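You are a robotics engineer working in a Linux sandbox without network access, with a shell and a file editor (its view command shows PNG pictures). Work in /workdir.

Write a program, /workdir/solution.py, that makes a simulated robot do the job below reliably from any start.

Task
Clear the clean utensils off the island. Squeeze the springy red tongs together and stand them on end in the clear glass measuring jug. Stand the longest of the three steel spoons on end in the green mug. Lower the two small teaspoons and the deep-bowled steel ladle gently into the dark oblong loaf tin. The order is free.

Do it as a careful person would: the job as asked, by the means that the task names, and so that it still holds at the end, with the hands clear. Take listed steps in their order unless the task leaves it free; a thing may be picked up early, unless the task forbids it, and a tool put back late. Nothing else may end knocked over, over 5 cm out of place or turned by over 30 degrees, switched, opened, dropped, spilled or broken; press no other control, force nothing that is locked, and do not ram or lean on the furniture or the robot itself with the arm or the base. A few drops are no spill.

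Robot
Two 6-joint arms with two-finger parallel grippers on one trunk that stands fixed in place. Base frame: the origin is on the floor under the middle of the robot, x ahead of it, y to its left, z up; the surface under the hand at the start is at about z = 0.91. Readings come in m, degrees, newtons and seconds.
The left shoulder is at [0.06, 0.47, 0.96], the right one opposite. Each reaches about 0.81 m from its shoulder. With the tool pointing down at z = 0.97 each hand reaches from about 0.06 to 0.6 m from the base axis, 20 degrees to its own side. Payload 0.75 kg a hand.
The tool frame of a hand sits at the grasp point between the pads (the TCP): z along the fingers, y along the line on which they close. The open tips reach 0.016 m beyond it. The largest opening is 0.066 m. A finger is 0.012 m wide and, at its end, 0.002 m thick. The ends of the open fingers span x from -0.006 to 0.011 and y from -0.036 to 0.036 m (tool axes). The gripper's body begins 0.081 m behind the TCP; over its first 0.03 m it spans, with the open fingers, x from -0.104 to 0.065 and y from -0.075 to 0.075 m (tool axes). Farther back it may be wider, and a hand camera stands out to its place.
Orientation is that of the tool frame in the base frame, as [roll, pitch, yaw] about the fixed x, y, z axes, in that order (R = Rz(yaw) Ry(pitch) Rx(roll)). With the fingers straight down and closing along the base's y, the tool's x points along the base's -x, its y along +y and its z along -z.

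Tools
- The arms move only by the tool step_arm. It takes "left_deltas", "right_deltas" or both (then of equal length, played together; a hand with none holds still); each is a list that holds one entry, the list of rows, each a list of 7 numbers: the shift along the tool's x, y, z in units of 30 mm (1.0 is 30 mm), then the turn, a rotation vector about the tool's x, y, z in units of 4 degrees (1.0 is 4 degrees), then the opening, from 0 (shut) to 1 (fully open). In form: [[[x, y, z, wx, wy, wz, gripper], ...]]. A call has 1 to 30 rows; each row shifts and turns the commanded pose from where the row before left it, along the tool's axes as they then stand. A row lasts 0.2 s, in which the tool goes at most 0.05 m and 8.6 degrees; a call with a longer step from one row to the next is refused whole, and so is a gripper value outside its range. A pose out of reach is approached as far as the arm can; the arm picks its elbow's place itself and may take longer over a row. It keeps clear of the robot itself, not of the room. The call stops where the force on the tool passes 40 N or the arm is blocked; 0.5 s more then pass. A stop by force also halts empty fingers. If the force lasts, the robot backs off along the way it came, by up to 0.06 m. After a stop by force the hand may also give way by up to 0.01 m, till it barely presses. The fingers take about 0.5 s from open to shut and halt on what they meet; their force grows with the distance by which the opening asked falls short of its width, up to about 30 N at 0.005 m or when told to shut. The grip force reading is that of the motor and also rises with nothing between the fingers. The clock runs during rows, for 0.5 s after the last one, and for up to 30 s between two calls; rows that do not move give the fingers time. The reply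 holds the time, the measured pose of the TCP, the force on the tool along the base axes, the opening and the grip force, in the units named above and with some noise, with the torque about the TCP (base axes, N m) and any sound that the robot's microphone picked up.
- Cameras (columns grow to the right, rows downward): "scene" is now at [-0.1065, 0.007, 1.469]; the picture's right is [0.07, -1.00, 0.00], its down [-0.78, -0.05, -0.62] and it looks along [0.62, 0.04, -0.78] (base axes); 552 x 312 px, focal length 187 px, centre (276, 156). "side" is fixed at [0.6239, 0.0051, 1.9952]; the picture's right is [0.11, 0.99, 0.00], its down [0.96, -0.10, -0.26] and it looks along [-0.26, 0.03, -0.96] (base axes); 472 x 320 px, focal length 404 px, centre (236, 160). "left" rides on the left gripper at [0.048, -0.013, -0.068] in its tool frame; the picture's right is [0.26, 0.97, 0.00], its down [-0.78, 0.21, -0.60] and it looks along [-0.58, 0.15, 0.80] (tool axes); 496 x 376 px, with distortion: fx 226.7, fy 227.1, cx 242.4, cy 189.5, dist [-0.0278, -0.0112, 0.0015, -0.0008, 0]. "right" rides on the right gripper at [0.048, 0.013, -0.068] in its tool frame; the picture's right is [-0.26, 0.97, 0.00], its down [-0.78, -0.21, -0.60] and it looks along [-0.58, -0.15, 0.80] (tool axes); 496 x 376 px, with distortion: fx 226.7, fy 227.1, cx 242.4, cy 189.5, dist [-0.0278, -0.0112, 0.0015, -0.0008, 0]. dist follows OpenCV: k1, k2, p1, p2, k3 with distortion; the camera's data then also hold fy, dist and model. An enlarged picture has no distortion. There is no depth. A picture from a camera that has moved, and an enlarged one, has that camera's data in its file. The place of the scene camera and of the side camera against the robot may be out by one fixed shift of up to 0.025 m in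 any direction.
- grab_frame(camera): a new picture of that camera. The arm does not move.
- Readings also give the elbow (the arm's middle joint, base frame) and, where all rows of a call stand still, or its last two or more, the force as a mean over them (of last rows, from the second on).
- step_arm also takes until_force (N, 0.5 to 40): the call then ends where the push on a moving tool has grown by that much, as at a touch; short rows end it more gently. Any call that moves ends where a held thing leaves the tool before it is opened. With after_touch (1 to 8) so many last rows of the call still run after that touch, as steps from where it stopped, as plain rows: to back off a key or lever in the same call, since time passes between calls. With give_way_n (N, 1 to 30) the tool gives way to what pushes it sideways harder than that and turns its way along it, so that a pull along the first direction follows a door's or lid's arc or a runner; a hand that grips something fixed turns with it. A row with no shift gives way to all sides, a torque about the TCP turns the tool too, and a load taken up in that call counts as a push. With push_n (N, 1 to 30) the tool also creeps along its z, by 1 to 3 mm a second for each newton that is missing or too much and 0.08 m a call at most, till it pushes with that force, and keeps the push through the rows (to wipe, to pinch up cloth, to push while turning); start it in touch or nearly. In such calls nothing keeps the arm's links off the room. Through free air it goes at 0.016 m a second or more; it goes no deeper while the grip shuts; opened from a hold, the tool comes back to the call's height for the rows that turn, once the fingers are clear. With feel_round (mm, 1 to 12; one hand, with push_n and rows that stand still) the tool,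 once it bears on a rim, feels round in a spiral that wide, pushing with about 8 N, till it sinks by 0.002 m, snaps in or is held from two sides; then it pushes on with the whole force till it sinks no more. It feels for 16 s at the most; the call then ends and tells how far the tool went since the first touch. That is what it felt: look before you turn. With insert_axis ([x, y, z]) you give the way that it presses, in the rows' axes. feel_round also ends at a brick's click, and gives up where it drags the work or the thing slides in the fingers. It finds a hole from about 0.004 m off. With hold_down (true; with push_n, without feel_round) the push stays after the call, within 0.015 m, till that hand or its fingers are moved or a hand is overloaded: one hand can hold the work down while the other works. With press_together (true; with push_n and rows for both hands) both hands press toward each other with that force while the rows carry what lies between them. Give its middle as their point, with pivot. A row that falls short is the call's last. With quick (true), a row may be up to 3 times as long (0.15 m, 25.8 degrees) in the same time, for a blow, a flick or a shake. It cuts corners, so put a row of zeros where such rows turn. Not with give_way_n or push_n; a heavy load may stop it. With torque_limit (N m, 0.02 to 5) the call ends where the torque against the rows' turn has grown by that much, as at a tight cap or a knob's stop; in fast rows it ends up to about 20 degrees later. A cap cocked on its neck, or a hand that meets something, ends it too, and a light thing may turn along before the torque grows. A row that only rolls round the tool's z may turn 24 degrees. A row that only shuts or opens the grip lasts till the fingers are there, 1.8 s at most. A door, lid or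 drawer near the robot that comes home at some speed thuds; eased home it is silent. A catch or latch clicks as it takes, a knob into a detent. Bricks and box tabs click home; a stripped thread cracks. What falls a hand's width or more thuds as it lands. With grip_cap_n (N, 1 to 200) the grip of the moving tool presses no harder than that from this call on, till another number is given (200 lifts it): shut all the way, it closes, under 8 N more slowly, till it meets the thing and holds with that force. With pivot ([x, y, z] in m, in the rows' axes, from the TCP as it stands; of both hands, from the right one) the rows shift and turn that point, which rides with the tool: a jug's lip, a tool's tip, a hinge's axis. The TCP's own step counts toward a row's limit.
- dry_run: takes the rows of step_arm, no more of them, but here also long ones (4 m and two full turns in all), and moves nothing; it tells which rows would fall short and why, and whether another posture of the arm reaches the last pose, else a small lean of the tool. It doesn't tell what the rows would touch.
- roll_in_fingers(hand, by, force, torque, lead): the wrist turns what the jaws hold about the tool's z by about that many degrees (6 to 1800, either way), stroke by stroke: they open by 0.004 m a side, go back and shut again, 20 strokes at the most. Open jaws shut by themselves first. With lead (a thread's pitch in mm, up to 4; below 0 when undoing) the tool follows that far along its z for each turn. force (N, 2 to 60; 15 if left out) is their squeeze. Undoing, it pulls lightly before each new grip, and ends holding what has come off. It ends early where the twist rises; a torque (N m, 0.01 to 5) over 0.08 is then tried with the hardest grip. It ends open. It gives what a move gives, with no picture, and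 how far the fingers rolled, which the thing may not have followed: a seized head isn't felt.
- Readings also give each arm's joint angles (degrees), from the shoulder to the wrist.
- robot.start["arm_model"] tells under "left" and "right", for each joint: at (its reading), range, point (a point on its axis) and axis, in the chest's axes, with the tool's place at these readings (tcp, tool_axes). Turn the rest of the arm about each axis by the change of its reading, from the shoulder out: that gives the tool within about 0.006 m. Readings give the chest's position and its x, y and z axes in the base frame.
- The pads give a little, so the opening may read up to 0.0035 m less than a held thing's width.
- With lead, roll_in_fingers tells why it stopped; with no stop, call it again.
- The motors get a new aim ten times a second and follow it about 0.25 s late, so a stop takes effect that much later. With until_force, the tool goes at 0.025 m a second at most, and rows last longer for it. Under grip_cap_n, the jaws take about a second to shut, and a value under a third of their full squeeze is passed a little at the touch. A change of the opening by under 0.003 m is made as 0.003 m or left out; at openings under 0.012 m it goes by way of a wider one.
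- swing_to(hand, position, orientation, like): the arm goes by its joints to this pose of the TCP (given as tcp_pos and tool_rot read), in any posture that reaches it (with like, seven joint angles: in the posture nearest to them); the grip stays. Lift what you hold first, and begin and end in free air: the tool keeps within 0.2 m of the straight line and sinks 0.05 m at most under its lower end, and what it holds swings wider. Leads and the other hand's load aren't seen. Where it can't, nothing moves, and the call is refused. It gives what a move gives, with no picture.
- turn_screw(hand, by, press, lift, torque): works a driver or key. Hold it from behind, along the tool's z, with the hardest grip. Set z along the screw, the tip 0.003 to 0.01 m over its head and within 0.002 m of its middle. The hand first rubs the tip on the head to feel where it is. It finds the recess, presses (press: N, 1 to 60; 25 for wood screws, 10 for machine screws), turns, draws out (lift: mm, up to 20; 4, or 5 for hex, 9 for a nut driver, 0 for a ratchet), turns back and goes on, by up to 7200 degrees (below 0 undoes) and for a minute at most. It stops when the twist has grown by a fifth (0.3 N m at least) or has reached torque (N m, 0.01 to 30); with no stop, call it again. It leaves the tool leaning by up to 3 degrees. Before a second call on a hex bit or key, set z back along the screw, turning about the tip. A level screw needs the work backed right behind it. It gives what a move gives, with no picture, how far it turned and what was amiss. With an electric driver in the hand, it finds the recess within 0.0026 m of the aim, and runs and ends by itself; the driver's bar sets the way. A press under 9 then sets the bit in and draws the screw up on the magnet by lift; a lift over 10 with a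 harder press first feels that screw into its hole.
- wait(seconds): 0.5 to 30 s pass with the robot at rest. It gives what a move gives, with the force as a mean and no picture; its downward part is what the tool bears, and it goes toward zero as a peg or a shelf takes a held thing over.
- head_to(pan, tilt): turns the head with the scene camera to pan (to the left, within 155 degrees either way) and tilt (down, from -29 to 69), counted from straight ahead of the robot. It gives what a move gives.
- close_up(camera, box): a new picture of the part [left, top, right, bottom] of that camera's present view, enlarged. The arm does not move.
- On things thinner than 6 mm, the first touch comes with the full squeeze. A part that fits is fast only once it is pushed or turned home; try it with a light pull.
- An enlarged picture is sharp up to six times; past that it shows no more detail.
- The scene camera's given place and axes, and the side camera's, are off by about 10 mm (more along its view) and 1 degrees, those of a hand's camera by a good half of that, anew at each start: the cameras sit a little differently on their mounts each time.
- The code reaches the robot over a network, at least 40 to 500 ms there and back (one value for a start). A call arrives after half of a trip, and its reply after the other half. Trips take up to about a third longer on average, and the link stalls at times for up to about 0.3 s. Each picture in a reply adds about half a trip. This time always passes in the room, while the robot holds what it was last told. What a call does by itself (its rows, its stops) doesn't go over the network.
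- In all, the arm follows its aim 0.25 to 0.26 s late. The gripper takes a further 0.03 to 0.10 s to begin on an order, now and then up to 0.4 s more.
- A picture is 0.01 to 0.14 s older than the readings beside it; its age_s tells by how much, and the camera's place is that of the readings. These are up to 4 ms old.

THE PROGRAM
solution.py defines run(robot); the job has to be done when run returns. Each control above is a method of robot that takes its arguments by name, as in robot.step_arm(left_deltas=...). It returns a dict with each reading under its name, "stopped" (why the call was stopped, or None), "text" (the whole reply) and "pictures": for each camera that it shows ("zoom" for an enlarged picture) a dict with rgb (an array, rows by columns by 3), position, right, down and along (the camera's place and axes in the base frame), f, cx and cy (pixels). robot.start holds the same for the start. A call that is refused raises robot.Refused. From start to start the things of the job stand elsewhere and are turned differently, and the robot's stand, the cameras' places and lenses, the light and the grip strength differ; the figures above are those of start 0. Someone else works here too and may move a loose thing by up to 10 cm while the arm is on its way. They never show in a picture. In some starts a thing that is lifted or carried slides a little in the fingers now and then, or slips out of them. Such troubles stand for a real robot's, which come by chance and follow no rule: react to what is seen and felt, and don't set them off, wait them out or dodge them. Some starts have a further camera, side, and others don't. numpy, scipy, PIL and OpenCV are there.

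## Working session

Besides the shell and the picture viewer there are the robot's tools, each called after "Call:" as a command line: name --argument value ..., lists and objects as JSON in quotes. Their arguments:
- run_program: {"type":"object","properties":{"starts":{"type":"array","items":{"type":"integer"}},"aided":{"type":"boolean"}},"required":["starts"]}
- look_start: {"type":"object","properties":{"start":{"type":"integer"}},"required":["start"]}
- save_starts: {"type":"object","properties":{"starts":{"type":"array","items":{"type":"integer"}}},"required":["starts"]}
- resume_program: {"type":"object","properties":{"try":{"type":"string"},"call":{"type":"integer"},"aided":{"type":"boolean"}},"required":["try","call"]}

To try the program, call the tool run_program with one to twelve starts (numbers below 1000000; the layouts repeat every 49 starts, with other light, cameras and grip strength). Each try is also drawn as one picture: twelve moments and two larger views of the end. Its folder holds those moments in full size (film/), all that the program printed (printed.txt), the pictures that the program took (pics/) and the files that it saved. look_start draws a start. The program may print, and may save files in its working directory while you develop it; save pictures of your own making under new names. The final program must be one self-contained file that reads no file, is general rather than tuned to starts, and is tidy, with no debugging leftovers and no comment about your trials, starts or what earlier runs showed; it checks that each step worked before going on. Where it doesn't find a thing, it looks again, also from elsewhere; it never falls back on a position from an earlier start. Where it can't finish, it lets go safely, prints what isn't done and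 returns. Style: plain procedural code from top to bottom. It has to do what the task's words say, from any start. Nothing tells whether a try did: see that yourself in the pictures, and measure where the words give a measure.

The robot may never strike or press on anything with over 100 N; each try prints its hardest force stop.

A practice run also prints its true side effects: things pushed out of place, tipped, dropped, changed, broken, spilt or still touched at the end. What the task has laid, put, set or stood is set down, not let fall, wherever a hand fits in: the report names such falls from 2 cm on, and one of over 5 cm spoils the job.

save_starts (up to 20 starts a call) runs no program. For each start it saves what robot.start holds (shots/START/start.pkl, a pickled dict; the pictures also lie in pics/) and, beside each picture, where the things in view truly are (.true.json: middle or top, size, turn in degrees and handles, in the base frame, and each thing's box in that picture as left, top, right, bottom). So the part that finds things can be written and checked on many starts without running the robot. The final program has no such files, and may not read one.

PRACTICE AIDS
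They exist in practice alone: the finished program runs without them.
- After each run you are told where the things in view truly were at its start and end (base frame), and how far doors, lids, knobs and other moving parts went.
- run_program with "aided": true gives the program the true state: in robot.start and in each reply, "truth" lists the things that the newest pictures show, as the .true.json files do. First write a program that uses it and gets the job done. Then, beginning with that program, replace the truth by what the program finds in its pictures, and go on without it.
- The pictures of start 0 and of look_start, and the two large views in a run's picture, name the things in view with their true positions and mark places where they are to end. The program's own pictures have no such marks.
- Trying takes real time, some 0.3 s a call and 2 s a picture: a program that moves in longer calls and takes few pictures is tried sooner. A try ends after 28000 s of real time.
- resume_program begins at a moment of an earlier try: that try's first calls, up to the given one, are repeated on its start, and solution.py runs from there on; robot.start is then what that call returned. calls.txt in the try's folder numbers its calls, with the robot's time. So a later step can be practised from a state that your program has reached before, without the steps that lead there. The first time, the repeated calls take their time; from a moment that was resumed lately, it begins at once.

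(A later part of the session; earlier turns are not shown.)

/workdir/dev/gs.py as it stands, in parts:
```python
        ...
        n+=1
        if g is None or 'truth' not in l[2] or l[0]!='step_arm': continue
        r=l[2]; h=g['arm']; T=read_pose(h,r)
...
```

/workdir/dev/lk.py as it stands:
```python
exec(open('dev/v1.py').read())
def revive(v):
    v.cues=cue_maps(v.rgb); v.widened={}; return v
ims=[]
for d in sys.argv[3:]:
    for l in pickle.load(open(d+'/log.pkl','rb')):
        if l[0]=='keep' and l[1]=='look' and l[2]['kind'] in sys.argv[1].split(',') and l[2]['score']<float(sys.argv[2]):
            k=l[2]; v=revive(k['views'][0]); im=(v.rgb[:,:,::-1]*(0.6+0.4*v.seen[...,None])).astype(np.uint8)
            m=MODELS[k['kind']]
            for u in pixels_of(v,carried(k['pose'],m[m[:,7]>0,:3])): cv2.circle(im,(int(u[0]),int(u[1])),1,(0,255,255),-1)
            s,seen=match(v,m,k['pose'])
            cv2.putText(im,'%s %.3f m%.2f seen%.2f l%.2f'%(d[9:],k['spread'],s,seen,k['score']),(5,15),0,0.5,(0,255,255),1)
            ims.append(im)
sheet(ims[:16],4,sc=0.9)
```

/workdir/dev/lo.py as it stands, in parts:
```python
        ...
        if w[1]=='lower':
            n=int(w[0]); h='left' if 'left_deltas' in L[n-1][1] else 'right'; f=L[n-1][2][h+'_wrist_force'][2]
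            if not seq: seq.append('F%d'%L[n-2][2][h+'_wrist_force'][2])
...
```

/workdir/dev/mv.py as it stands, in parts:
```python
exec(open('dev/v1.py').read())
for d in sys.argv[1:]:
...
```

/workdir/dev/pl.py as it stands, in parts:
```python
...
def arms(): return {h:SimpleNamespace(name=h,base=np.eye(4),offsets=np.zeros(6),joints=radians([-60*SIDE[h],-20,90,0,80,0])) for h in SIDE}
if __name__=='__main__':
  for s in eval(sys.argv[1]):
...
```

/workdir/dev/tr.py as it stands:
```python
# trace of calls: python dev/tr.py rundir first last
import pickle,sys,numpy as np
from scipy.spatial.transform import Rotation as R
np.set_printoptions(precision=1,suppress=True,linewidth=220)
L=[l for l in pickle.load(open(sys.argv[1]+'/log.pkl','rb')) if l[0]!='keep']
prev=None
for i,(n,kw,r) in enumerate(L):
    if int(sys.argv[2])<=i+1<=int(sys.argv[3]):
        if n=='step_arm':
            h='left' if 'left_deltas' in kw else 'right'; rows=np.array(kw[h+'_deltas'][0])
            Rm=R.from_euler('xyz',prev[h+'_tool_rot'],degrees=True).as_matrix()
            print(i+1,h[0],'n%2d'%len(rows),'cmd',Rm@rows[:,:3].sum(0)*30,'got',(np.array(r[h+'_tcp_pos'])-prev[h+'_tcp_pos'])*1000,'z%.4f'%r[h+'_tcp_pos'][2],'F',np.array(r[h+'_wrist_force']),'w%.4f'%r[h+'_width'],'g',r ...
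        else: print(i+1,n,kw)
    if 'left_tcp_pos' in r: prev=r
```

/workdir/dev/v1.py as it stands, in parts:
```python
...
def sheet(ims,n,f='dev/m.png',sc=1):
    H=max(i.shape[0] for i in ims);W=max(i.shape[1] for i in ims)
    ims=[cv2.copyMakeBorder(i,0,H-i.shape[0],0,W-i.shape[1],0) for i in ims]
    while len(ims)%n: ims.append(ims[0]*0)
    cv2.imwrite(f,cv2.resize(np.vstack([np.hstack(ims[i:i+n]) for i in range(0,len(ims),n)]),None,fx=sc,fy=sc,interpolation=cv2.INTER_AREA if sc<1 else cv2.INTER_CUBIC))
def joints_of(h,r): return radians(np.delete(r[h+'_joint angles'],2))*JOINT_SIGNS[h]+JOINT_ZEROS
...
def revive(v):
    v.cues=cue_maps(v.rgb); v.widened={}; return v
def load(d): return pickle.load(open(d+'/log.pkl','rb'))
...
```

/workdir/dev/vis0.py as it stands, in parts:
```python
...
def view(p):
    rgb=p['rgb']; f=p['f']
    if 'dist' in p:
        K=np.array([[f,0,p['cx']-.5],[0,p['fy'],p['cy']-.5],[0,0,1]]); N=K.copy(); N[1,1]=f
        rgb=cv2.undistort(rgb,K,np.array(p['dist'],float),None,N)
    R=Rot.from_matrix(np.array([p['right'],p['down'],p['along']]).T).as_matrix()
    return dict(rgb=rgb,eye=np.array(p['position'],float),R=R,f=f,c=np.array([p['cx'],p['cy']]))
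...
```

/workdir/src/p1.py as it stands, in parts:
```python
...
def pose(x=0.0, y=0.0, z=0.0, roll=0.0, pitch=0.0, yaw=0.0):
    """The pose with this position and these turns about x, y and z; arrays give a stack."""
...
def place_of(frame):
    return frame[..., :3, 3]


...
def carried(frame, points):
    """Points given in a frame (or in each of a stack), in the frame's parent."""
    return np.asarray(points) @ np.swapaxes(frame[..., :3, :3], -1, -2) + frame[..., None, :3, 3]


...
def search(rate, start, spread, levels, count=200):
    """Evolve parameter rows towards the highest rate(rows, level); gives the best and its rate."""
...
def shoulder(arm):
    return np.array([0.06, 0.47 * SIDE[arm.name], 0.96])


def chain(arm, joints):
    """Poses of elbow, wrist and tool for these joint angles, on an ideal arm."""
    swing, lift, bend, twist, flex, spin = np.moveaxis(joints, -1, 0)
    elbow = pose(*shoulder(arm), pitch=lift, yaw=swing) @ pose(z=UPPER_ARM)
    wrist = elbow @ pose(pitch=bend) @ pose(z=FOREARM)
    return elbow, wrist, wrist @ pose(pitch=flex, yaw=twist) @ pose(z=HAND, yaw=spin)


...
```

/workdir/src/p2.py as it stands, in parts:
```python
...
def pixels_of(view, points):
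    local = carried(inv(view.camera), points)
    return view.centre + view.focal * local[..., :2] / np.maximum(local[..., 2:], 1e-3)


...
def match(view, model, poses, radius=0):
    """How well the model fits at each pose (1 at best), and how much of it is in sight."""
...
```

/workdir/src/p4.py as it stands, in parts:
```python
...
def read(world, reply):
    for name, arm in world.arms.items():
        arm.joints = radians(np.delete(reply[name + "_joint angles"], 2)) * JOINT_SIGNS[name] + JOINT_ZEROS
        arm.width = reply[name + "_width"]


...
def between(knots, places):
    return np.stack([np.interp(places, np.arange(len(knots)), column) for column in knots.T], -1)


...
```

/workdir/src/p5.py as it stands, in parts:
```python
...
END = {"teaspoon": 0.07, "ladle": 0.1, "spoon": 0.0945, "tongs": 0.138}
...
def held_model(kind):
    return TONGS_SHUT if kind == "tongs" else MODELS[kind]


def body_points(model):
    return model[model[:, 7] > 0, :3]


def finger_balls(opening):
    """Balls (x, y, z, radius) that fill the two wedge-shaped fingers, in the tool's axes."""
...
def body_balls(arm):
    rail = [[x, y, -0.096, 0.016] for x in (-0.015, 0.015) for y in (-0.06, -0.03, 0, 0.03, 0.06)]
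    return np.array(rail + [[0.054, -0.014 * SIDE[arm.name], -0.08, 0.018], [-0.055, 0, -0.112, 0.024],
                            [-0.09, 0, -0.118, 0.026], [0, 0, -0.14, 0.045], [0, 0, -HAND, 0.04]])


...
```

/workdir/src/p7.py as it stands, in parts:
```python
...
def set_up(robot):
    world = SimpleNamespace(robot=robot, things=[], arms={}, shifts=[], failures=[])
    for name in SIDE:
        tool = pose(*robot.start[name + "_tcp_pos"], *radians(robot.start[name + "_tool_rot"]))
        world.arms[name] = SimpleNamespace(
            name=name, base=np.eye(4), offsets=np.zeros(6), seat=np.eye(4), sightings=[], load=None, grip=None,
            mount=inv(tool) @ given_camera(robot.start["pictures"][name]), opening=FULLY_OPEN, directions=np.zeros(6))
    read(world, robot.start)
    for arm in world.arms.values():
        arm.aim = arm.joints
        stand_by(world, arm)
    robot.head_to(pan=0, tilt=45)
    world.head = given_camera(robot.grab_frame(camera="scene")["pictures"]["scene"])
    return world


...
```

View /workdir/dev/m.png

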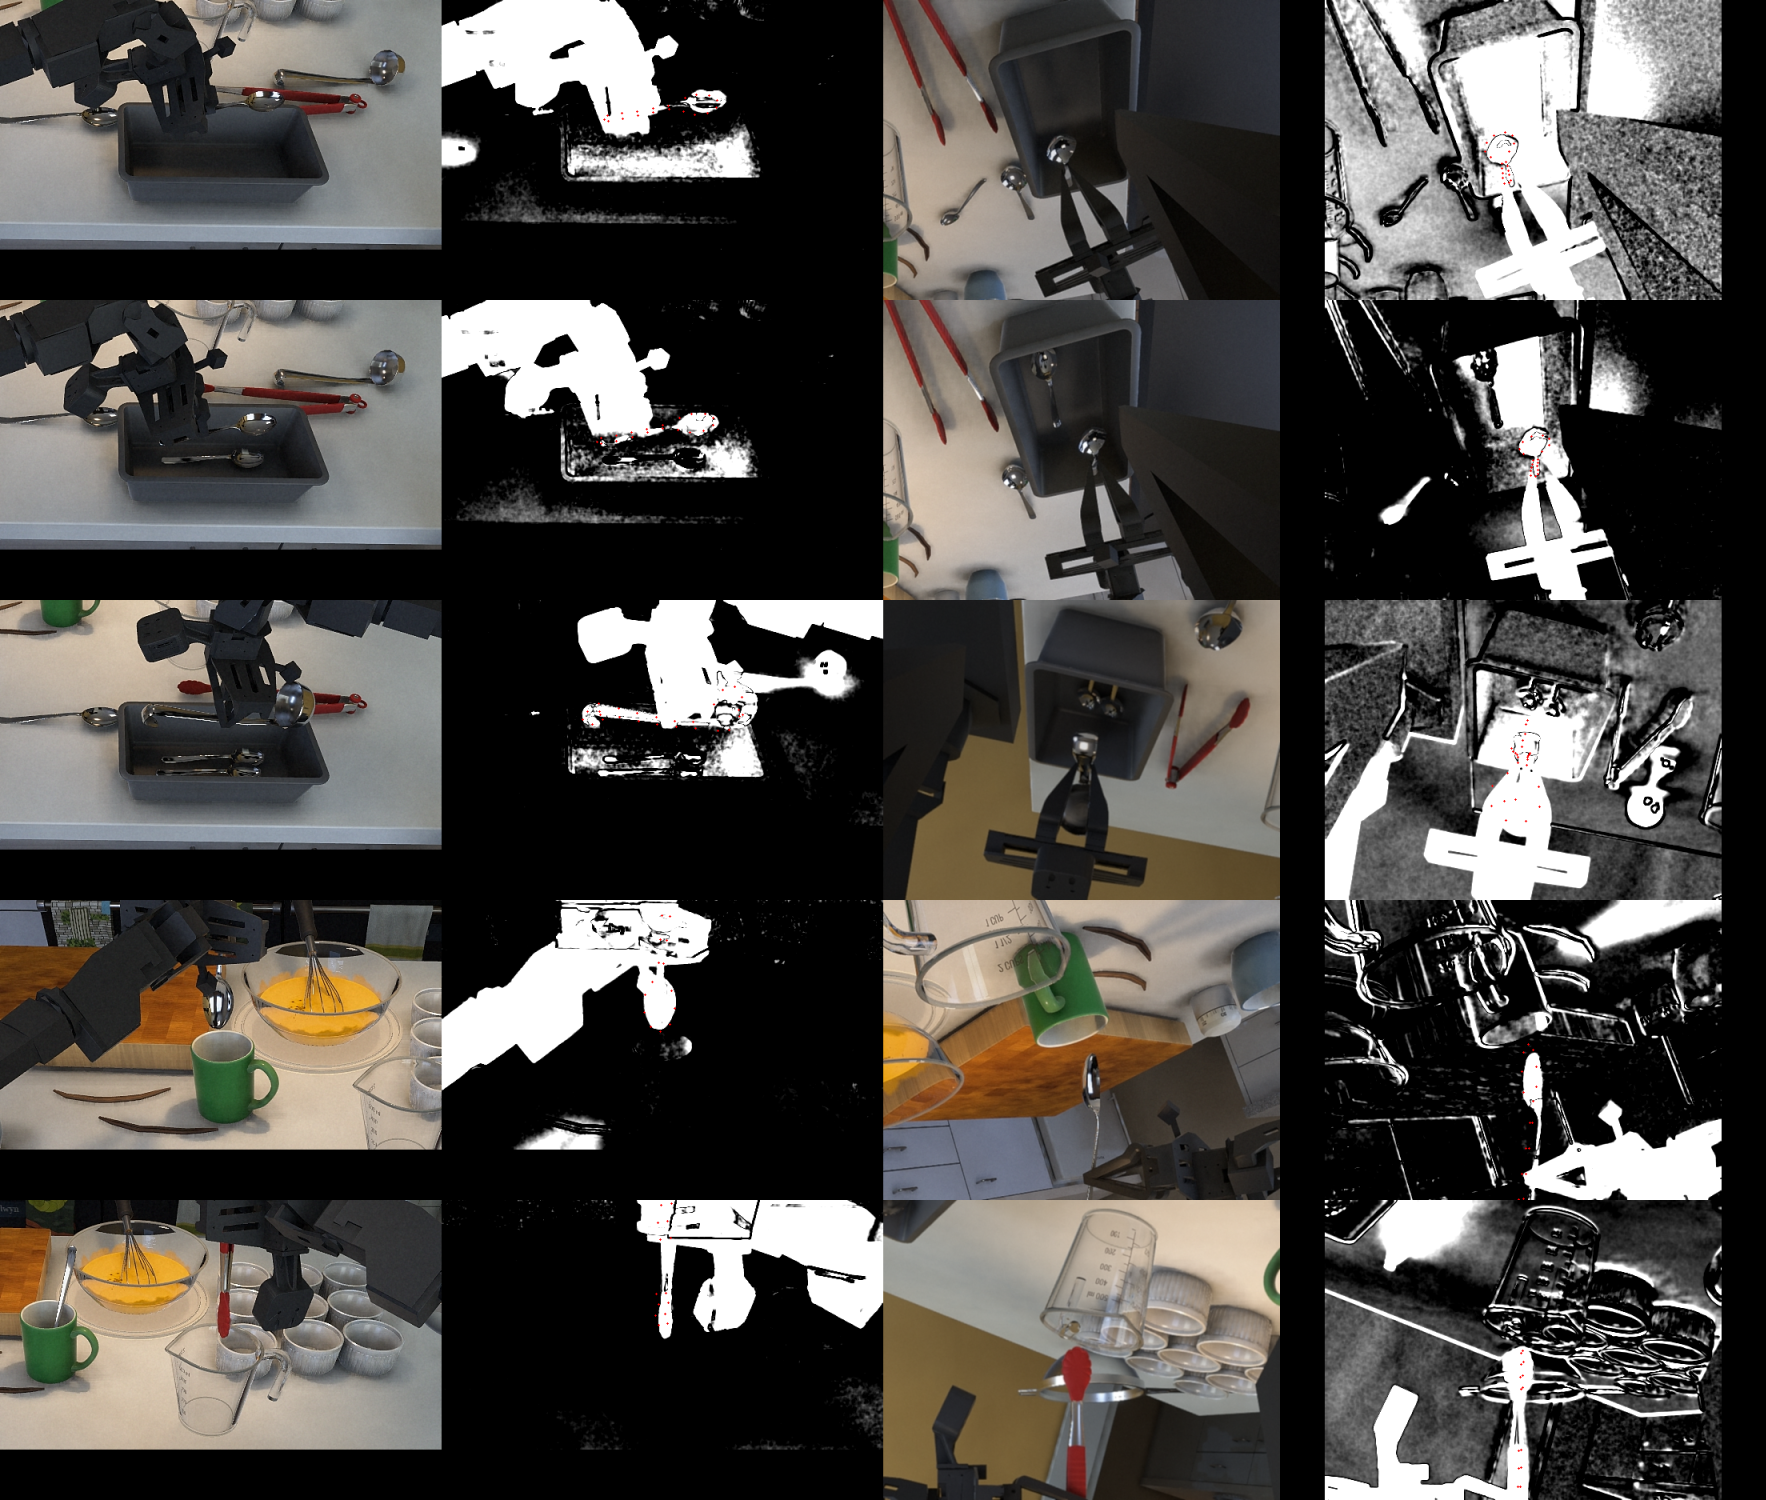

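```bash
cd /workdir; export OMP_NUM_THREADS=1 OPENBLAS_NUM_THREADS=1; cat > dev/sg.py <<'E'
exec(open('dev/v1.py').read())
def only_new(view, before):
    """Mute the cues of everything that was already in the earlier picture."""
    now, then = (cv2.GaussianBlur(each.rgb.astype(np.float32), (0, 0), 1.0) + 10 for each in (view, before))
    drift = cv2.phaseCorrelate(then.mean(2), now.mean(2), cv2.createHanningWindow(now.shape[1::-1], cv2.CV_32F))[0]
    then = cv2.warpAffine(then, np.c_[np.eye(2), drift], now.shape[1::-1], borderMode=cv2.BORDER_REPLICATE)
    then *= np.median(now / then, (0, 1))
    excess = np.maximum(now - cv2.dilate(then, None), cv2.erode(then, None) - now).max(2)
    view.ch=np.clip(10 * excess / (np.maximum(now, then).max(2) + 20) - 0.5, 0, 1)
    view.cues = view.cues * cv2.dilate(view.ch, None)
    view.widened = {}
    return view

def hide_arm(view, arm):
    elbow, wrist, tool = (arm.base @ frame for frame in chain(arm, arm.joints + arm.offsets))
    balls = np.vstack([finger_balls(arm.width), body_balls(arm)])
    links = between(np.array([shoulder(arm), place_of(elbow), place_of(wrist), place_of(tool @ pose(z=-0.14))]), np.linspace(0, 3, 40))
    centres = np.vstack([carried(tool, balls[:, :3]), links])
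    radii = np.r_[balls[:, 3] * 1.25 + 0.005, np.full(40, 0.045)]
    for pixel, radius, depth in zip(pixels_of(view, centres), radii, carried(inv(view.camera), centres)[:, 2]):
        if depth > 0.1:
            cv2.circle(view.seen, np.clip(pixel, -5000, 5000).astype(int).tolist(), int(view.focal * radius / depth), 0, -1)

def fit_held(views, kind, tool, grip):
    model = held_model(kind)
    model = model[(model[:, 7] > 0) | (abs(model[:, 1]) < 0.012)]
    spread = np.array([0.012, 0.003, 0.003, 0.3])
    def grips(rows):
        slide, aside, out, pivot = np.moveaxis(rows, -1, 0)
        return pose(0.0025, aside, 0.008 + out, pitch=pivot) @ pose(-0.0025, 0, -0.008) @ grip @ pose(slide)
    def rate(rows, radius):
        return sum(match(view, model, tool @ grips(rows), radius)[0] for view in views) - 0.02 * ((rows / spread) ** 2).sum(-1) - 0.04*abs(rows[:,3])
    best, score = search(rate, np.zeros(4), spread, [6, 6, 6, 3, 3, 3, 3, 3], 500)
    return grips(best), best, score, rate(np.zeros((1,4)),3)[0]

if __name__=='__main__':
  ims=[]
  for d in sys.argv[3:]:
    A={}
    for l in load(d):
        if l[0]=='step_arm': last=l[2]; h='left' if 'left_deltas' in l[1] else 'right'
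        if l[0]=='keep' and l[1]=='arm': A[l[2]['arm'].name]=l[2]['arm']
        if l[0]=='keep' and l[1]=='above' and l[2]['kind'] in sys.argv[1].split(','):
            k=l[2]; arm=A[h]; arm.joints=joints_of(h,last); arm.width=k['width']
            V=[only_new(revive(v),b) for v,b in zip(k['views'],k['before'])]
            for v in V: hide_arm(v,arm)
            g,b,s,s0=fit_held(V,k['kind'],k['tool'],k['grip'])
            tip=lambda g: carried(g,[[END[k['kind']],0,0.013]])[0]*1000
            errs=[]
            for sl,pv in ((0.015,0),(-0.015,0),(0,0.5),(0,-0.5)):
                g0=pose(0.0025,0,0.008,pitch=pv)@pose(-0.0025,0,-0.008)@k['grip']@pose(sl); errs.append(norm(tip(fit_held(V,k['kind'],k['tool'],g0)[0])-tip(g)))
            print(d[14:],k['kind'][:4],'fit',b[:3]*1000,'%.0f°'%degrees(b[3]),'score %.2f %.2f'%(s,s0),'seen',np.array([match(v,held_model(k['kind']),k['tool']@g)[1] for v in V]),'tip %.0f'%norm(tip(g)-tip(k['grip'])),'perturbed',np.round(errs))
            if norm(tip(g)-tip(k['grip']))>float(sys.argv[2]):
              for v in V:
                im=(v.rgb[:,:,::-1]*(0.5+0.5*v.ch[...,None])).astype(np.uint8); im[...,0][v.seen==0]=120
                for P,c in((k['grip'],(0,0,255)),(g,(0,255,255))):
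                    for u in pixels_of(v,carried(k['tool']@P,body_points(held_model(k['kind'])))): cv2.circle(im,(int(u[0]),int(u[1])),1,c,-1)
                cv2.putText(im,d[9:],(5,15),0,0.5,(0,255,255),1); ims.append(im)
  if ims: sheet(ims[:20],4,sc=0.85)
E
python dev/sg.py teaspoon,ladle,spoon,tongs 11 runs/008_start*
```

```text
0 teas fit [ 1.7  1.8 -0. ] 1° score 0.96 0.90 seen [0.4 0.4] tip 3 perturbed [1. 1. 8. 2.]
0 teas fit [-2.7 -1.7  4.8] -2° score 1.04 0.73 seen [0.6 0.5] tip 8 perturbed [0. 0. 2. 0.]
0 spoo fit [-4.8  2.2 -0.2] -0° score 1.12 1.02 seen [0.5 0.7] tip 5 perturbed [4. 0. 1. 0.]
0 tong fit [ 1.9 -0.7 -0.9] -1° score 0.98 0.93 seen [0.4 0.5] tip 4 perturbed [1. 0. 1. 1.]
0 ladl fit [-0.9  0.4  3.8] -1° score 0.98 0.93 seen [0.7 0.4] tip 2 perturbed [3. 1. 0. 1.]
15 teas fit [-0.2 -0.6  0.7] 1° score 1.03 1.00 seen [0.6 0.5] tip 1 perturbed [0. 1. 0. 1.]
15 teas fit [-1.6 -0.1 -0.7] 1° score 1.19 1.13 seen [0.8 0.4] tip 2 perturbed [3. 0. 1. 1.]
15 spoo fit [-1.2  1.8  2.7] 1° score 1.02 0.97 seen [0.2 0.7] tip 3 perturbed [3. 1. 1. 3.]
15 tong fit [-1.2  0.5  0.7] -2° score 0.95 0.87 seen [0.3 0.5] tip 6 perturbed [0. 0. 0. 1.]
15 ladl fit [-7.5  0.  -1.2] 14° score 0.68 0.50 seen [0.8 0.4] tip 36 perturbed [10.  4.  1. 71.]
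16 teas fit [-2.  -0.7 -2.1] -2° score 1.05 0.94 seen [0.8 0.3] tip 2 perturbed [1. 0. 1. 0.]
16 spoo fit [ 0.8 -0.3 -2.5] -0° score 1.15 1.04 seen [0.4 0.7] tip 3 perturbed [1. 0. 1. 1.]
16 tong fit [9.6 1.3 0.1] 3° score 1.04 0.72 seen [0.5 0.6] tip 13 perturbed [2. 0. 0. 2.]
16 ladl fit [-11.2   3.7  -1.6] -6° score 0.80 0.70 seen [0.5 0.5] tip 15 perturbed [10.  0.  1.  1.]
16 teas fit [ 3.  -0.9 -0.7] -2° score 1.03 0.97 seen [0.7 0.4] tip 5 perturbed [0. 3. 3. 0.]
2 teas fit [5.4 1.  2.5] 8° score 1.08 0.80 seen [0.6 0.7] tip 13 perturbed [2. 1. 4. 2.]
2 teas fit [5.1 0.5 0.8] 0° score 1.06 0.94 seen [0.7 0.4] tip 5 perturbed [1. 0. 0. 1.]
2 ladl fit [ 3.2 -3.7  2.5] 3° score 0.99 0.88 seen [0.7 0.4] tip 6 perturbed [ 4. 10.  4.  0.]
2 spoo fit [-8.7  0.6 -3.9] 1° score 0.92 0.72 seen [0.2 0.7] tip 10 perturbed [1. 2. 2. 0.]
2 tong fit [-6.3  0.4  1.5] 1° score 0.94 0.87 seen [0.4 0.5] tip 7 perturbed [2. 2. 2. 1.]
20 teas fit [ 2.3  1.5 -1.5] 3° score 1.06 0.92 seen [0.6 0.4] tip 6 perturbed [2. 1. 8. 0.]
20 ladl fit [ 2.7  4.5 -2.1] 1° score 0.96 0.91 seen [0.7 0.3] tip 7 perturbed [5. 5. 1. 9.]
20 spoo fit [-0.5  1.3 -1.6] 1° score 1.04 0.93 seen [0.3 0.6] tip 3 perturbed [1. 7. 0. 0.]
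20 tong fit [-4.3  1.  -1.7] -1° score 1.06 1.03 seen [0.5 0.5] tip 6 perturbed [5. 0. 1. 2.]
25 teas fit [-2.4  1.6  0.8] 1° score 1.04 1.00 seen [0.5 0.4] tip 3 perturbed [1. 0. 1. 0.]
25 teas fit [ 1.   0.8 -2.1] 1° score 1.10 1.02 seen [0.8 0.3] tip 3 perturbed [0. 0. 0. 1.]
25 spoo fit [0.1 3.3 2.2] -3° score 0.95 0.76 seen [0.3 0.7] tip 9 perturbed [1. 1. 2. 2.]
25 tong fit [-3.3  1.3  1.2] -4° score 1.01 0.87 seen [0.5 0.5] tip 12 perturbed [1. 1. 1. 2.]
25 ladl fit [ 5.4 -0.1  0.5] 2° score 1.09 0.99 seen [0.7 0.5] tip 7 perturbed [1. 2. 0. 0.]
27 teas fit [ 2.8 -1.3  1.2] 1° score 0.92 0.86 seen [0.5 0.3] tip 3 perturbed [0. 0. 2. 0.]
27 teas fit [-2.7  1.1 -1.7] -1° score 1.18 1.03 seen [0.9 0.4] tip 5 perturbed [0. 0. 1. 1.]
27 spoo fit [-7.6  1.9  1.8] -2° score 0.98 0.79 seen [0.3 0.6] tip 10 perturbed [2. 1. 2. 1.]
27 tong fit [-3.  -1.2 -0.3] -1° score 1.07 0.98 seen [0.5 0.5] tip 4 perturbed [1. 1. 0. 0.]
33 teas fit [-9.8  3.8 -0.1] 0° score 0.98 0.81 seen [0.6 0.5] tip 11 perturbed [1. 1. 0. 1.]
33 spoo fit [ 1.8 -1.3  0.5] -2° score 1.19 1.08 seen [0.7 0.7] tip 6 perturbed [1. 2. 1. 1.]
33 tong fit [ 0.5 -1.   0.7] 33° score 0.99 0.31 seen [0.5 0.5] tip 86 perturbed [  1.   2.   2. 210.]
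33 teas fit [-9.   0.8  4.7] -3° score 0.82 0.62 seen [0.4 0.4] tip 13 perturbed [1. 1. 1. 1.]
41 teas fit [ 4.  -2.8 -2. ] 1° score 1.09 0.91 seen [0.8 0.3] tip 6 perturbed [2. 1. 1. 2.]
41 teas fit [ 6.8 -1.2 -0.6] -2° score 0.86 0.67 seen [0.6 0.3] tip 7 perturbed [2. 0. 1. 1.]
41 ladl fit [ 9.7 -1.3  0.6] 3° score 1.13 0.92 seen [0.7 0.7] tip 11 perturbed [0. 1. 1. 0.]
41 spoo fit [-1.4 -3.9 -1.9] 0° score 1.03 0.83 seen [0.3 0.7] tip 4 perturbed [1. 2. 1. 0.]
41 tong fit [ 3.2 -0.2 -1.5] -3° score 1.07 0.88 seen [0.5 0.6] tip 10 perturbed [1. 1. 1. 3.]
43 teas fit [ 1.1 -0.4  0.2] 3° score 0.98 0.92 seen [0.5 0.4] tip 4 perturbed [1. 2. 1. 3.]
43 spoo fit [-3.3  2.6 -0.4] -1° score 1.21 1.13 seen [0.6 0.7] tip 4 perturbed [1. 0. 0. 1.]
43 tong fit [-8.7 -1.3  4.2] -3° score 1.00 0.80 seen [0.4 0.5] tip 14 perturbed [1. 1. 3. 2.]
```

View /workdir/dev/m.png

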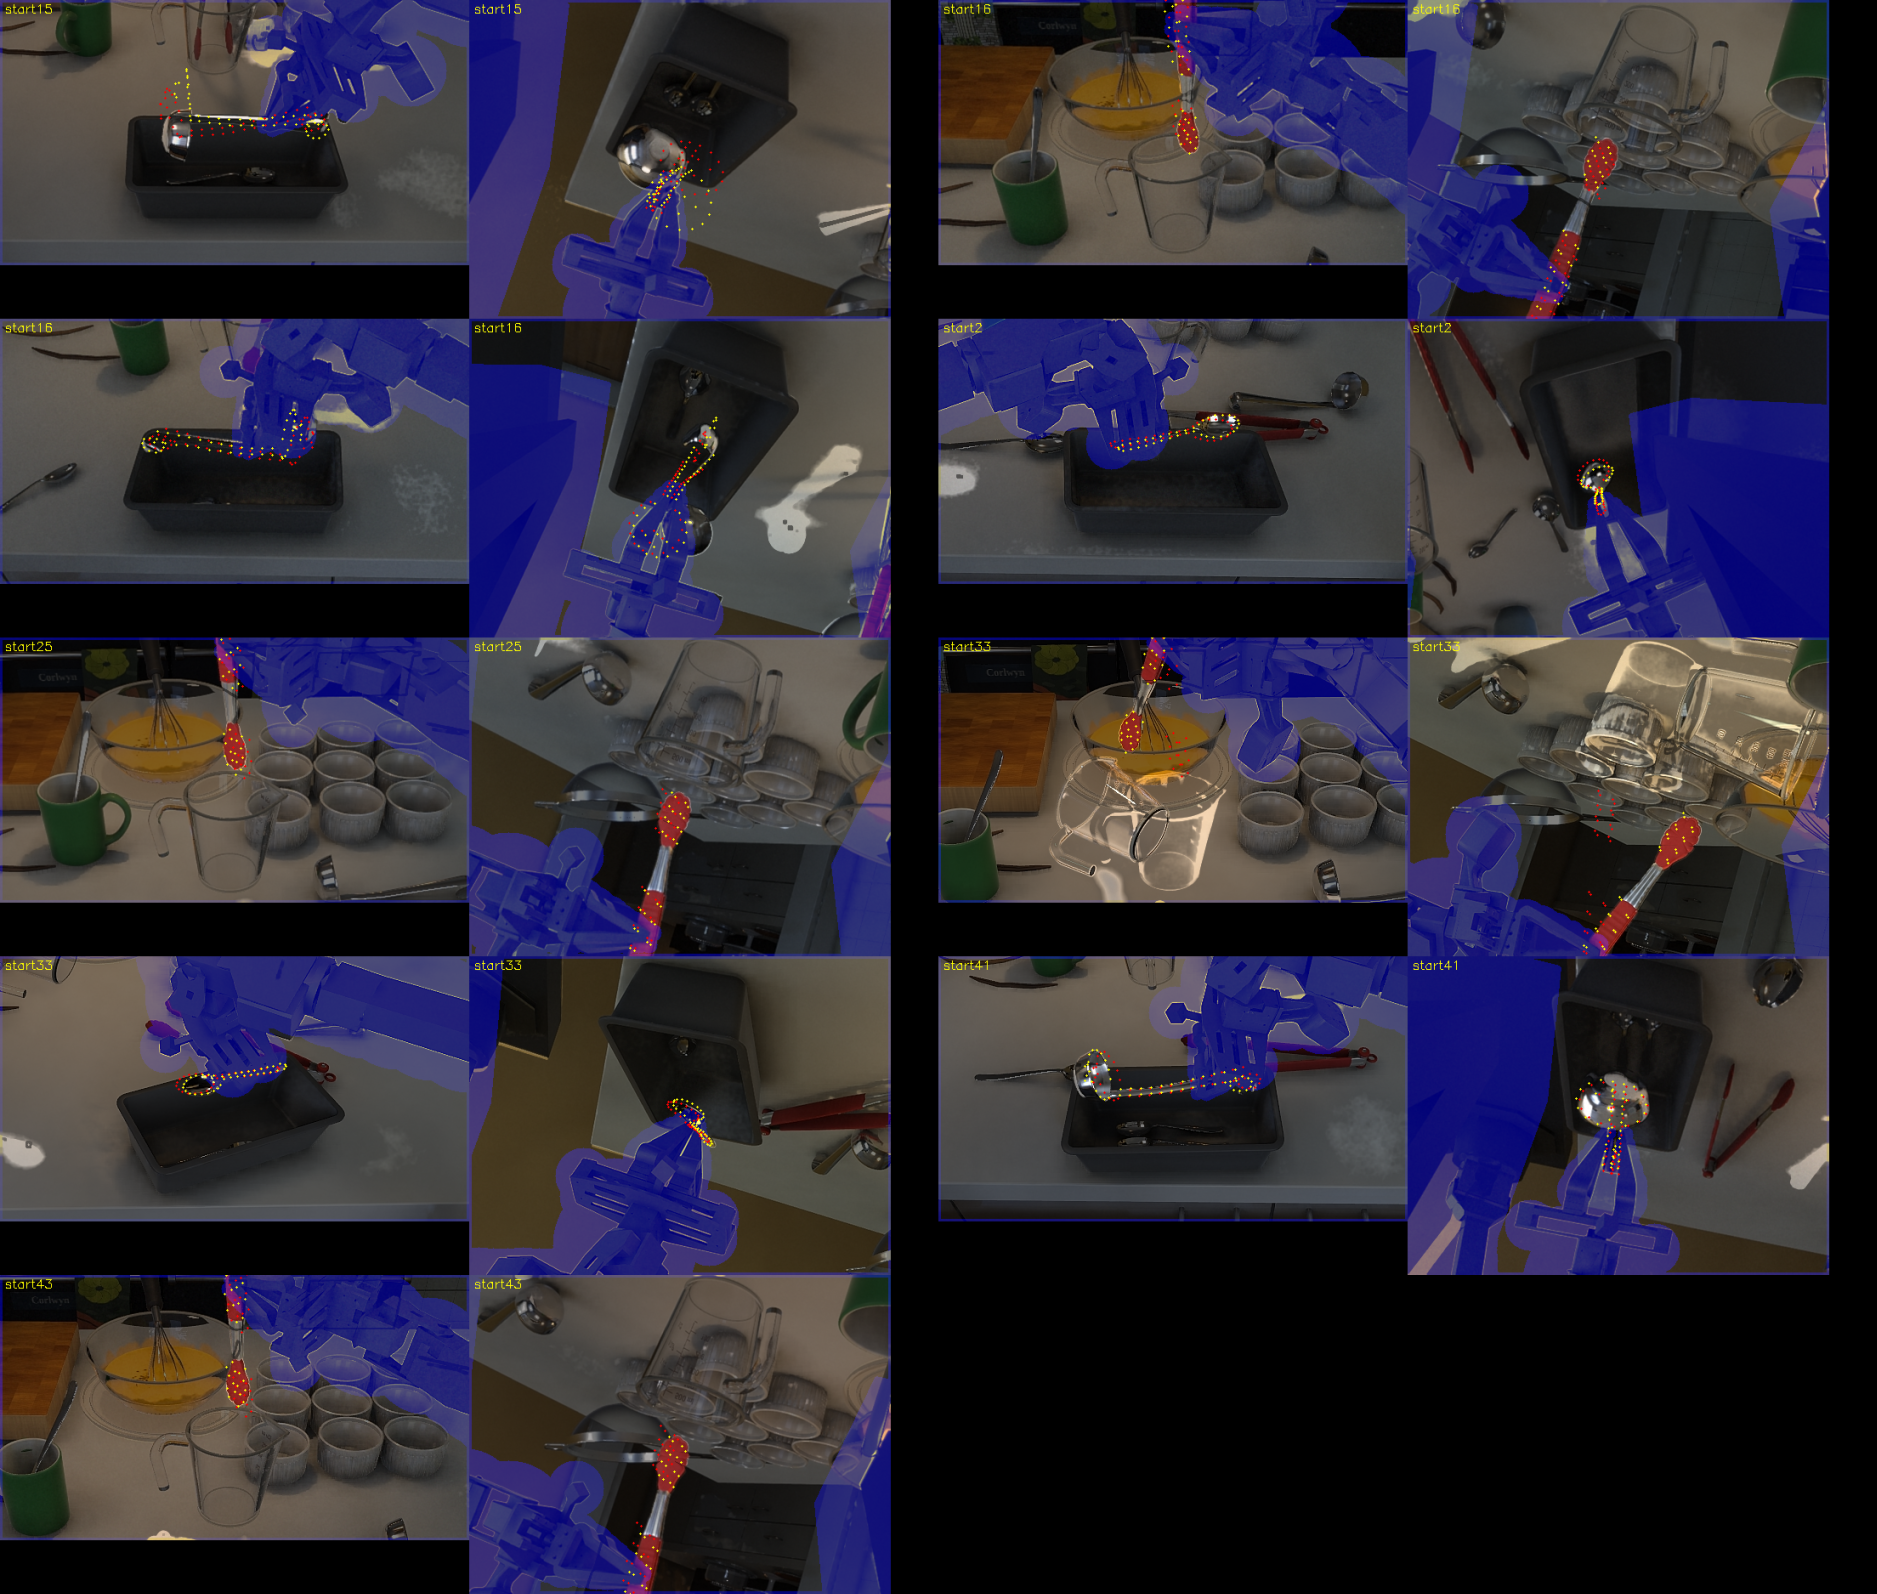

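```bash
cd /workdir; export OMP_NUM_THREADS=1 OPENBLAS_NUM_THREADS=1; python dev/lk.py ladle 0.99 runs/008_start{15,16,27}; python dev/tr.py runs/008_start15 219 233 20;  python dev/tr.py runs/008_start16 274 277 20; grep -E '^2[12][0-9] ' runs/008_start15/notes.txt | cut -c1-120
```

```text
219 r n 4 cmd [10.1 12.1 -2. ] got [ 9.3  9.2 -1.7] z0.9714 F [-25.6  -6.3  -4. ] w0.0377 g 0.1 t2.0  
220 r n 5 cmd [ -7.3   1.5 -28.3] got [ -5.4   4.1 -26.6] z0.9448 F [-15.5  -2.8  -0.2] w0.0377 g 0.0 t1.7  
221 r n 4 cmd [ 1.9 -0.1 -6.9] got [ 3.1  0.1 -4.6] z0.9402 F [-1.6 -1.4  4.2] w0.0377 g 0.0 t1.5  
222 r n 3 cmd [ 0.1 -0.1 -4.2] got [ 0.2 -0.1 -4.5] z0.9357 F [8.5 0.7 6.9] w0.0377 g 0.0 t1.3  
223 r n 1 cmd [0. 0. 0.] got [ 0.   0.  -0.3] z0.9354 F [-20.6  -4.3   0. ] w0.0027 g 32.8 t1.2  
224 r n 8 cmd [  7.4  -0.5 143.4] got [ -1.   -1.6 109.5] z1.0449 F [14.2  2.1 -2.8] w0.0027 g 33.0 t2.3  
225 grab_frame {'camera': 'right'}
226 r n16 cmd [-210.   211.9  -48.4] got [-281.8  160.   -13.7] z1.0312 F [16.4 12.9  2.9] w0.0027 g 33.0 t4.6  
227 close_up {'camera': 'scene', 'box': [207, 87, 412, 203]}
228 close_up {'camera': 'left', 'box': [157, 108, 297, 214]}
229 grab_frame {'camera': 'right'}
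230 r n 7 cmd [  3.    1.1 -70.4] got [  1.2   1.4 -49.3] z0.9819 F [4.  1.6 7.4] w0.0027 g 33.0 t3.2  
231 r n 6 cmd [  1.   -1.8 -30.4] got [  2.4  -0.7 -28.8] z0.9531 F [3.5 3.2 9.1] w0.0027 g 33.3 t1.9  
232 r n 4 cmd [ 0.2 -0.1 -7.7] got [-0.3 -0.7 -8.1] z0.9450 F [4.3 2.5 8.2] w0.0027 g 33.1 t1.6  
233 r n 4 cmd [ 0.2 -0.1 -7.7] got [-0.6  0.  -7.5] z0.9375 F [5.4 3.3 9.6] w0.0026 g 33.3 t1.5  
274 r n 3 cmd [ 0.  -0.  -3.2] got [ 0.  -0.3  0. ] z0.9313 F [1.3 2.  7.9] w0.0381 g 0.9 t1.5  
275 r n 3 cmd [ 0.  -0.  -3.6] got [ 0.3  0.  -0.1] z0.9312 F [10.7  8.6 15.4] w0.0387 g 1.2 t1.3  
276 r n 1 cmd [0. 0. 0.] got [ 1.5  1.3 -0.6] z0.9306 F [13.3 12.1 13.4] w0.0037 g 22.8 t1.1  
277 r n 8 cmd [  7.4   6.4 142.9] got [  1.2   1.3 104.3] z1.0349 F [15.4 13.  -0.1] w0.0031 g 22.4 t2.3  
210 find ladle right [(0.21), (0.2), (0.18), (0.17)] [(0.35)] [ 0.683 -0.246  0.91 ]
211 plan ladle 6.9 6.2 ('right', 0, (-0.043), array([-24., -10.,  -1.]))
216 look 0.01 ladle 0.39 [ 0.0024 -0.0102  0.    ]
218 look 0.004 ladle 0.31 [0.006  0.0073 0.    ]
219 down [ 0.0023 -0.0004  0.0057]
220 down [-0.0034  0.0042 -0.0033]
221 lower 0.007 0.0058
222 lower 0.0035 0.004
222 touch -0.0005 [-0.0007  0.0042 -0.0002]
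223 shut 0.0027 [ 0.0003 -0.0002 -0.0005]
225 placing 0.9 [[37.0, 25.0, 71.0, 23.0, 69.0, 123.0], [37.0, 29.0, 83.0, 26.0, 54.0, 116.0]]
229 above 0.0027 [-0.0001 -0.      0.0016]
```

View /workdir/dev/m.png

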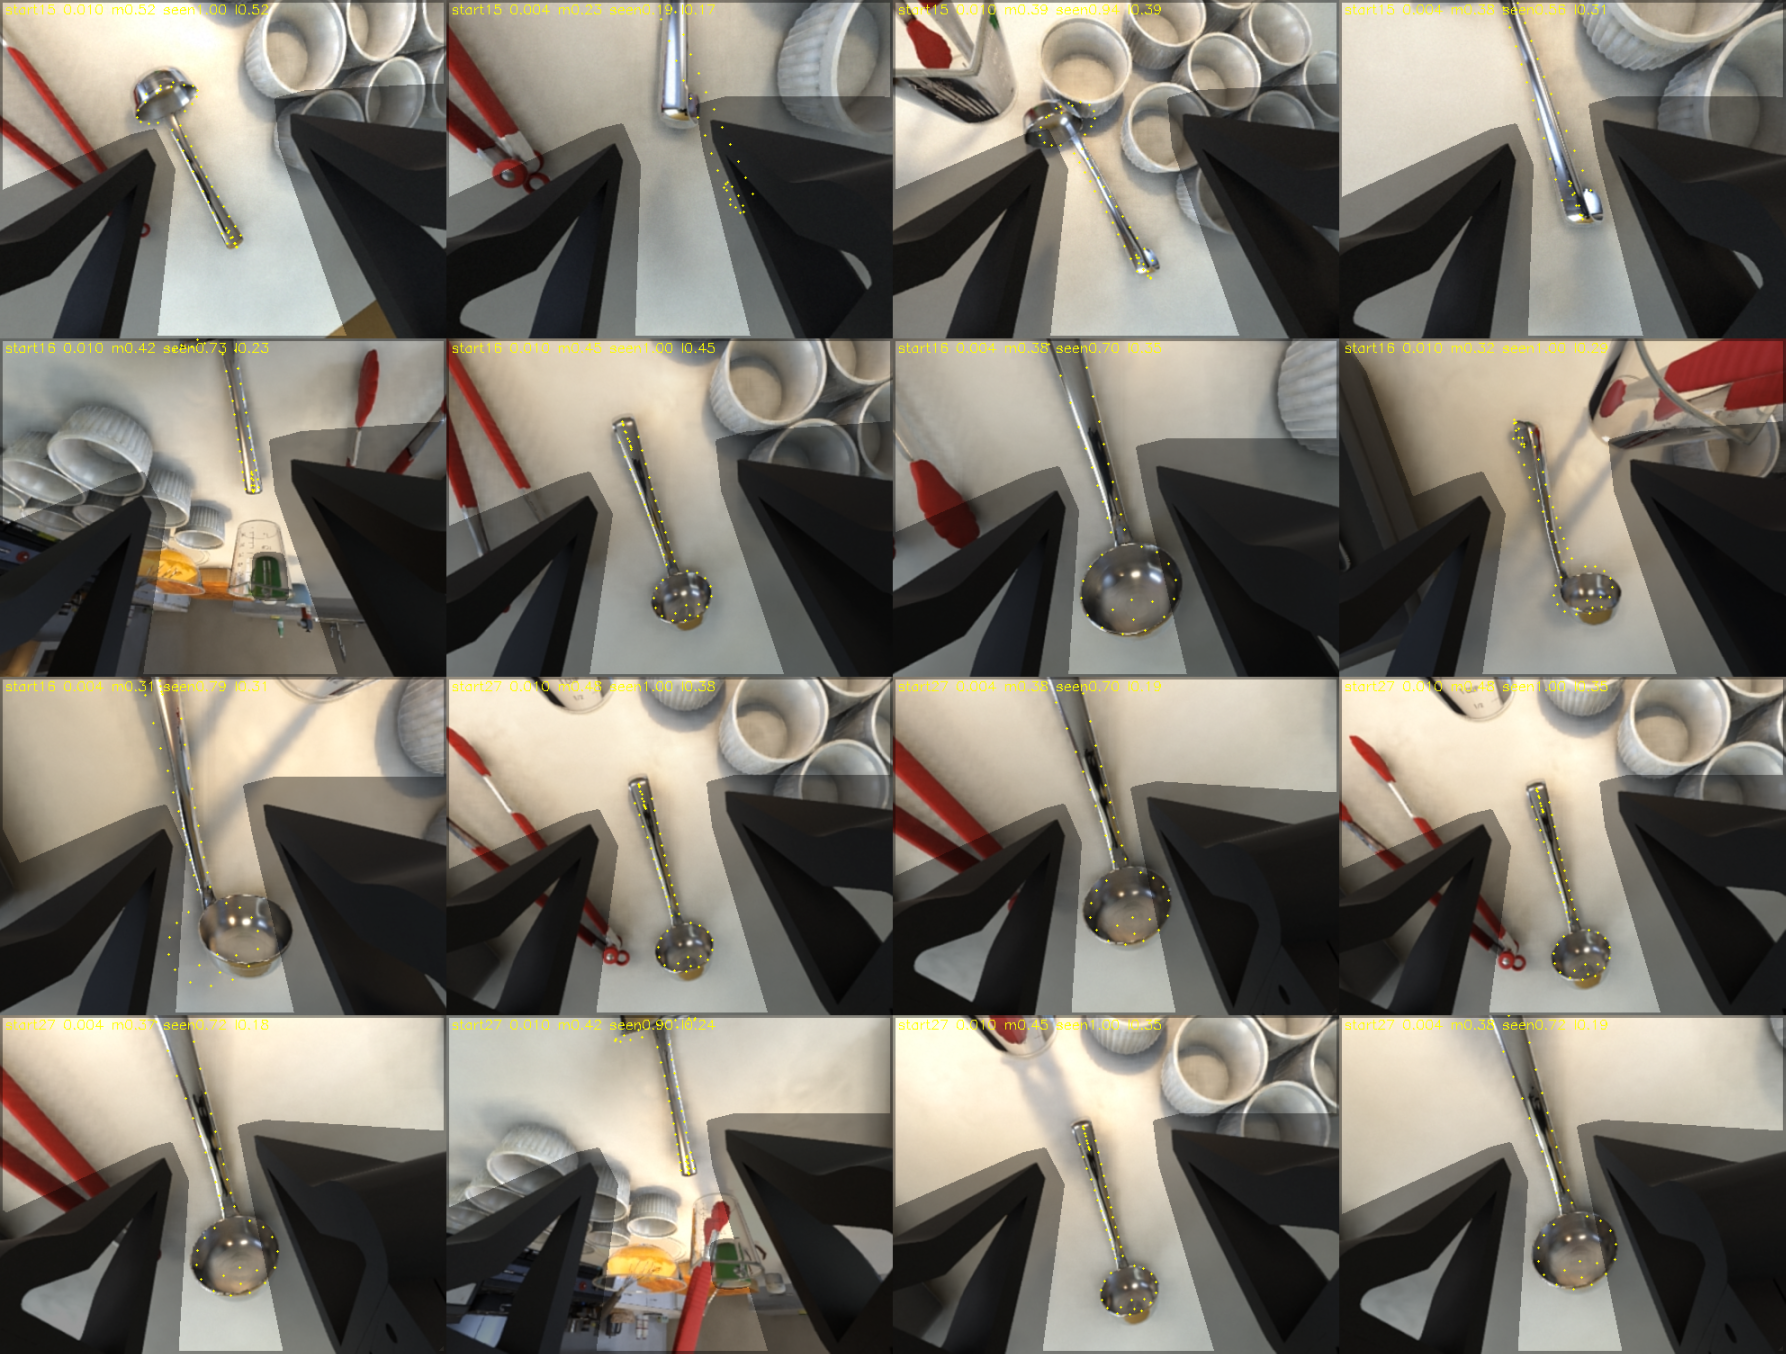

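```bash
cd /workdir; export OMP_NUM_THREADS=1 OPENBLAS_NUM_THREADS=1; grep -E ' find teaspoon' runs/008_start20/notes.txt | cut -c1-120 | head -8; cat > dev/pc.py <<'E'
# pictures of calls: python dev/pc.py run ncols scale n1 n2 ...
exec(open('dev/v1.py').read())
L=[l for l in load(sys.argv[1]) if l[0]!='keep']; ims=[]
for n in sys.argv[4:]:
    for p in L[int(n)-1][2].get('pictures',{}).values():
        im=p['rgb'][:,:,::-1].copy(); cv2.putText(im,n,(5,15),0,0.5,(0,255,255),1); ims.append(im)
sheet(ims,int(sys.argv[2]),sc=float(sys.argv[3]))
E
python dev/tr.py runs/008_start20 50 58 | cut -c1-100; python dev/pc.py runs/008_start20 2 1.5 53 54 55 56
```

```text
16 find teaspoon None [(0.37), (0.3), (0.3), (0.24)] [(0.45), (0.35)] [0.495 0.044 0.91 ]
17 find teaspoon None [(0.37), (0.24), (0.21), (0.19)] [(0.35)] [0.376 0.24  0.91 ]
58 find teaspoon None [(0.25), (0.25), (0.23), (0.19)] [(0.17), (0.13), (0.13)] [0.58  0.074 0.91 ]
98 find teaspoon None [(0.25), (0.25), (0.23), (0.19)] [(0.17), (0.14), (0.13)] [0.58  0.074 0.91 ]
137 find teaspoon None [(0.26), (0.25), (0.22), (0.19)] [(0.17), (0.16), (0.13)] [0.58  0.074 0.91 ]
176 find teaspoon None [(0.25), (0.25), (0.23), (0.19)] [(0.17), (0.15), (0.13)] [0.58  0.074 0.91 ]
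198 find teaspoon None [(0.25), (0.25), (0.23), (0.19)] [(0.17), (0.16), (0.13)] [0.581 0.075 0.91 ]
233 find teaspoon None [(0.25), (0.25), (0.23), (0.19)] [(0.17), (0.14), (0.14)] [0.58  0.074 0.91 ]
50 grab_frame {'camera': 'right'}
51 l n 5 cmd [-41.9   1.6   2.8] got [-35.3   0.    4.6] z1.2251 F [7.7 2.3 8.4] w0.0660 g 0.1 t2.5 
52 r n 6 cmd [  4.1   3.6 102.3] got [ 0.6  0.2 71.3] z1.0406 F [-2.7 -2.4 -9.7] w0.0381 g 0.1 t2.1 
53 r n24 cmd [-177.1 -171.2  260.9] got [-189.1 -458.   187.6] z1.2282 F [10.4 -1.4 11.1] w0.0660 g 
54 close_up {'camera': 'scene', 'box': [204, 81, 455, 223]}
55 close_up {'camera': 'scene', 'box': [97, 81, 348, 223]}
56 close_up {'camera': 'scene', 'box': [172, 98, 284, 161]}
57 close_up {'camera': 'scene', 'box': [199, 104, 315, 169]}
58 close_up {'camera': 'scene', 'box': [180, 98, 292, 162]}
```

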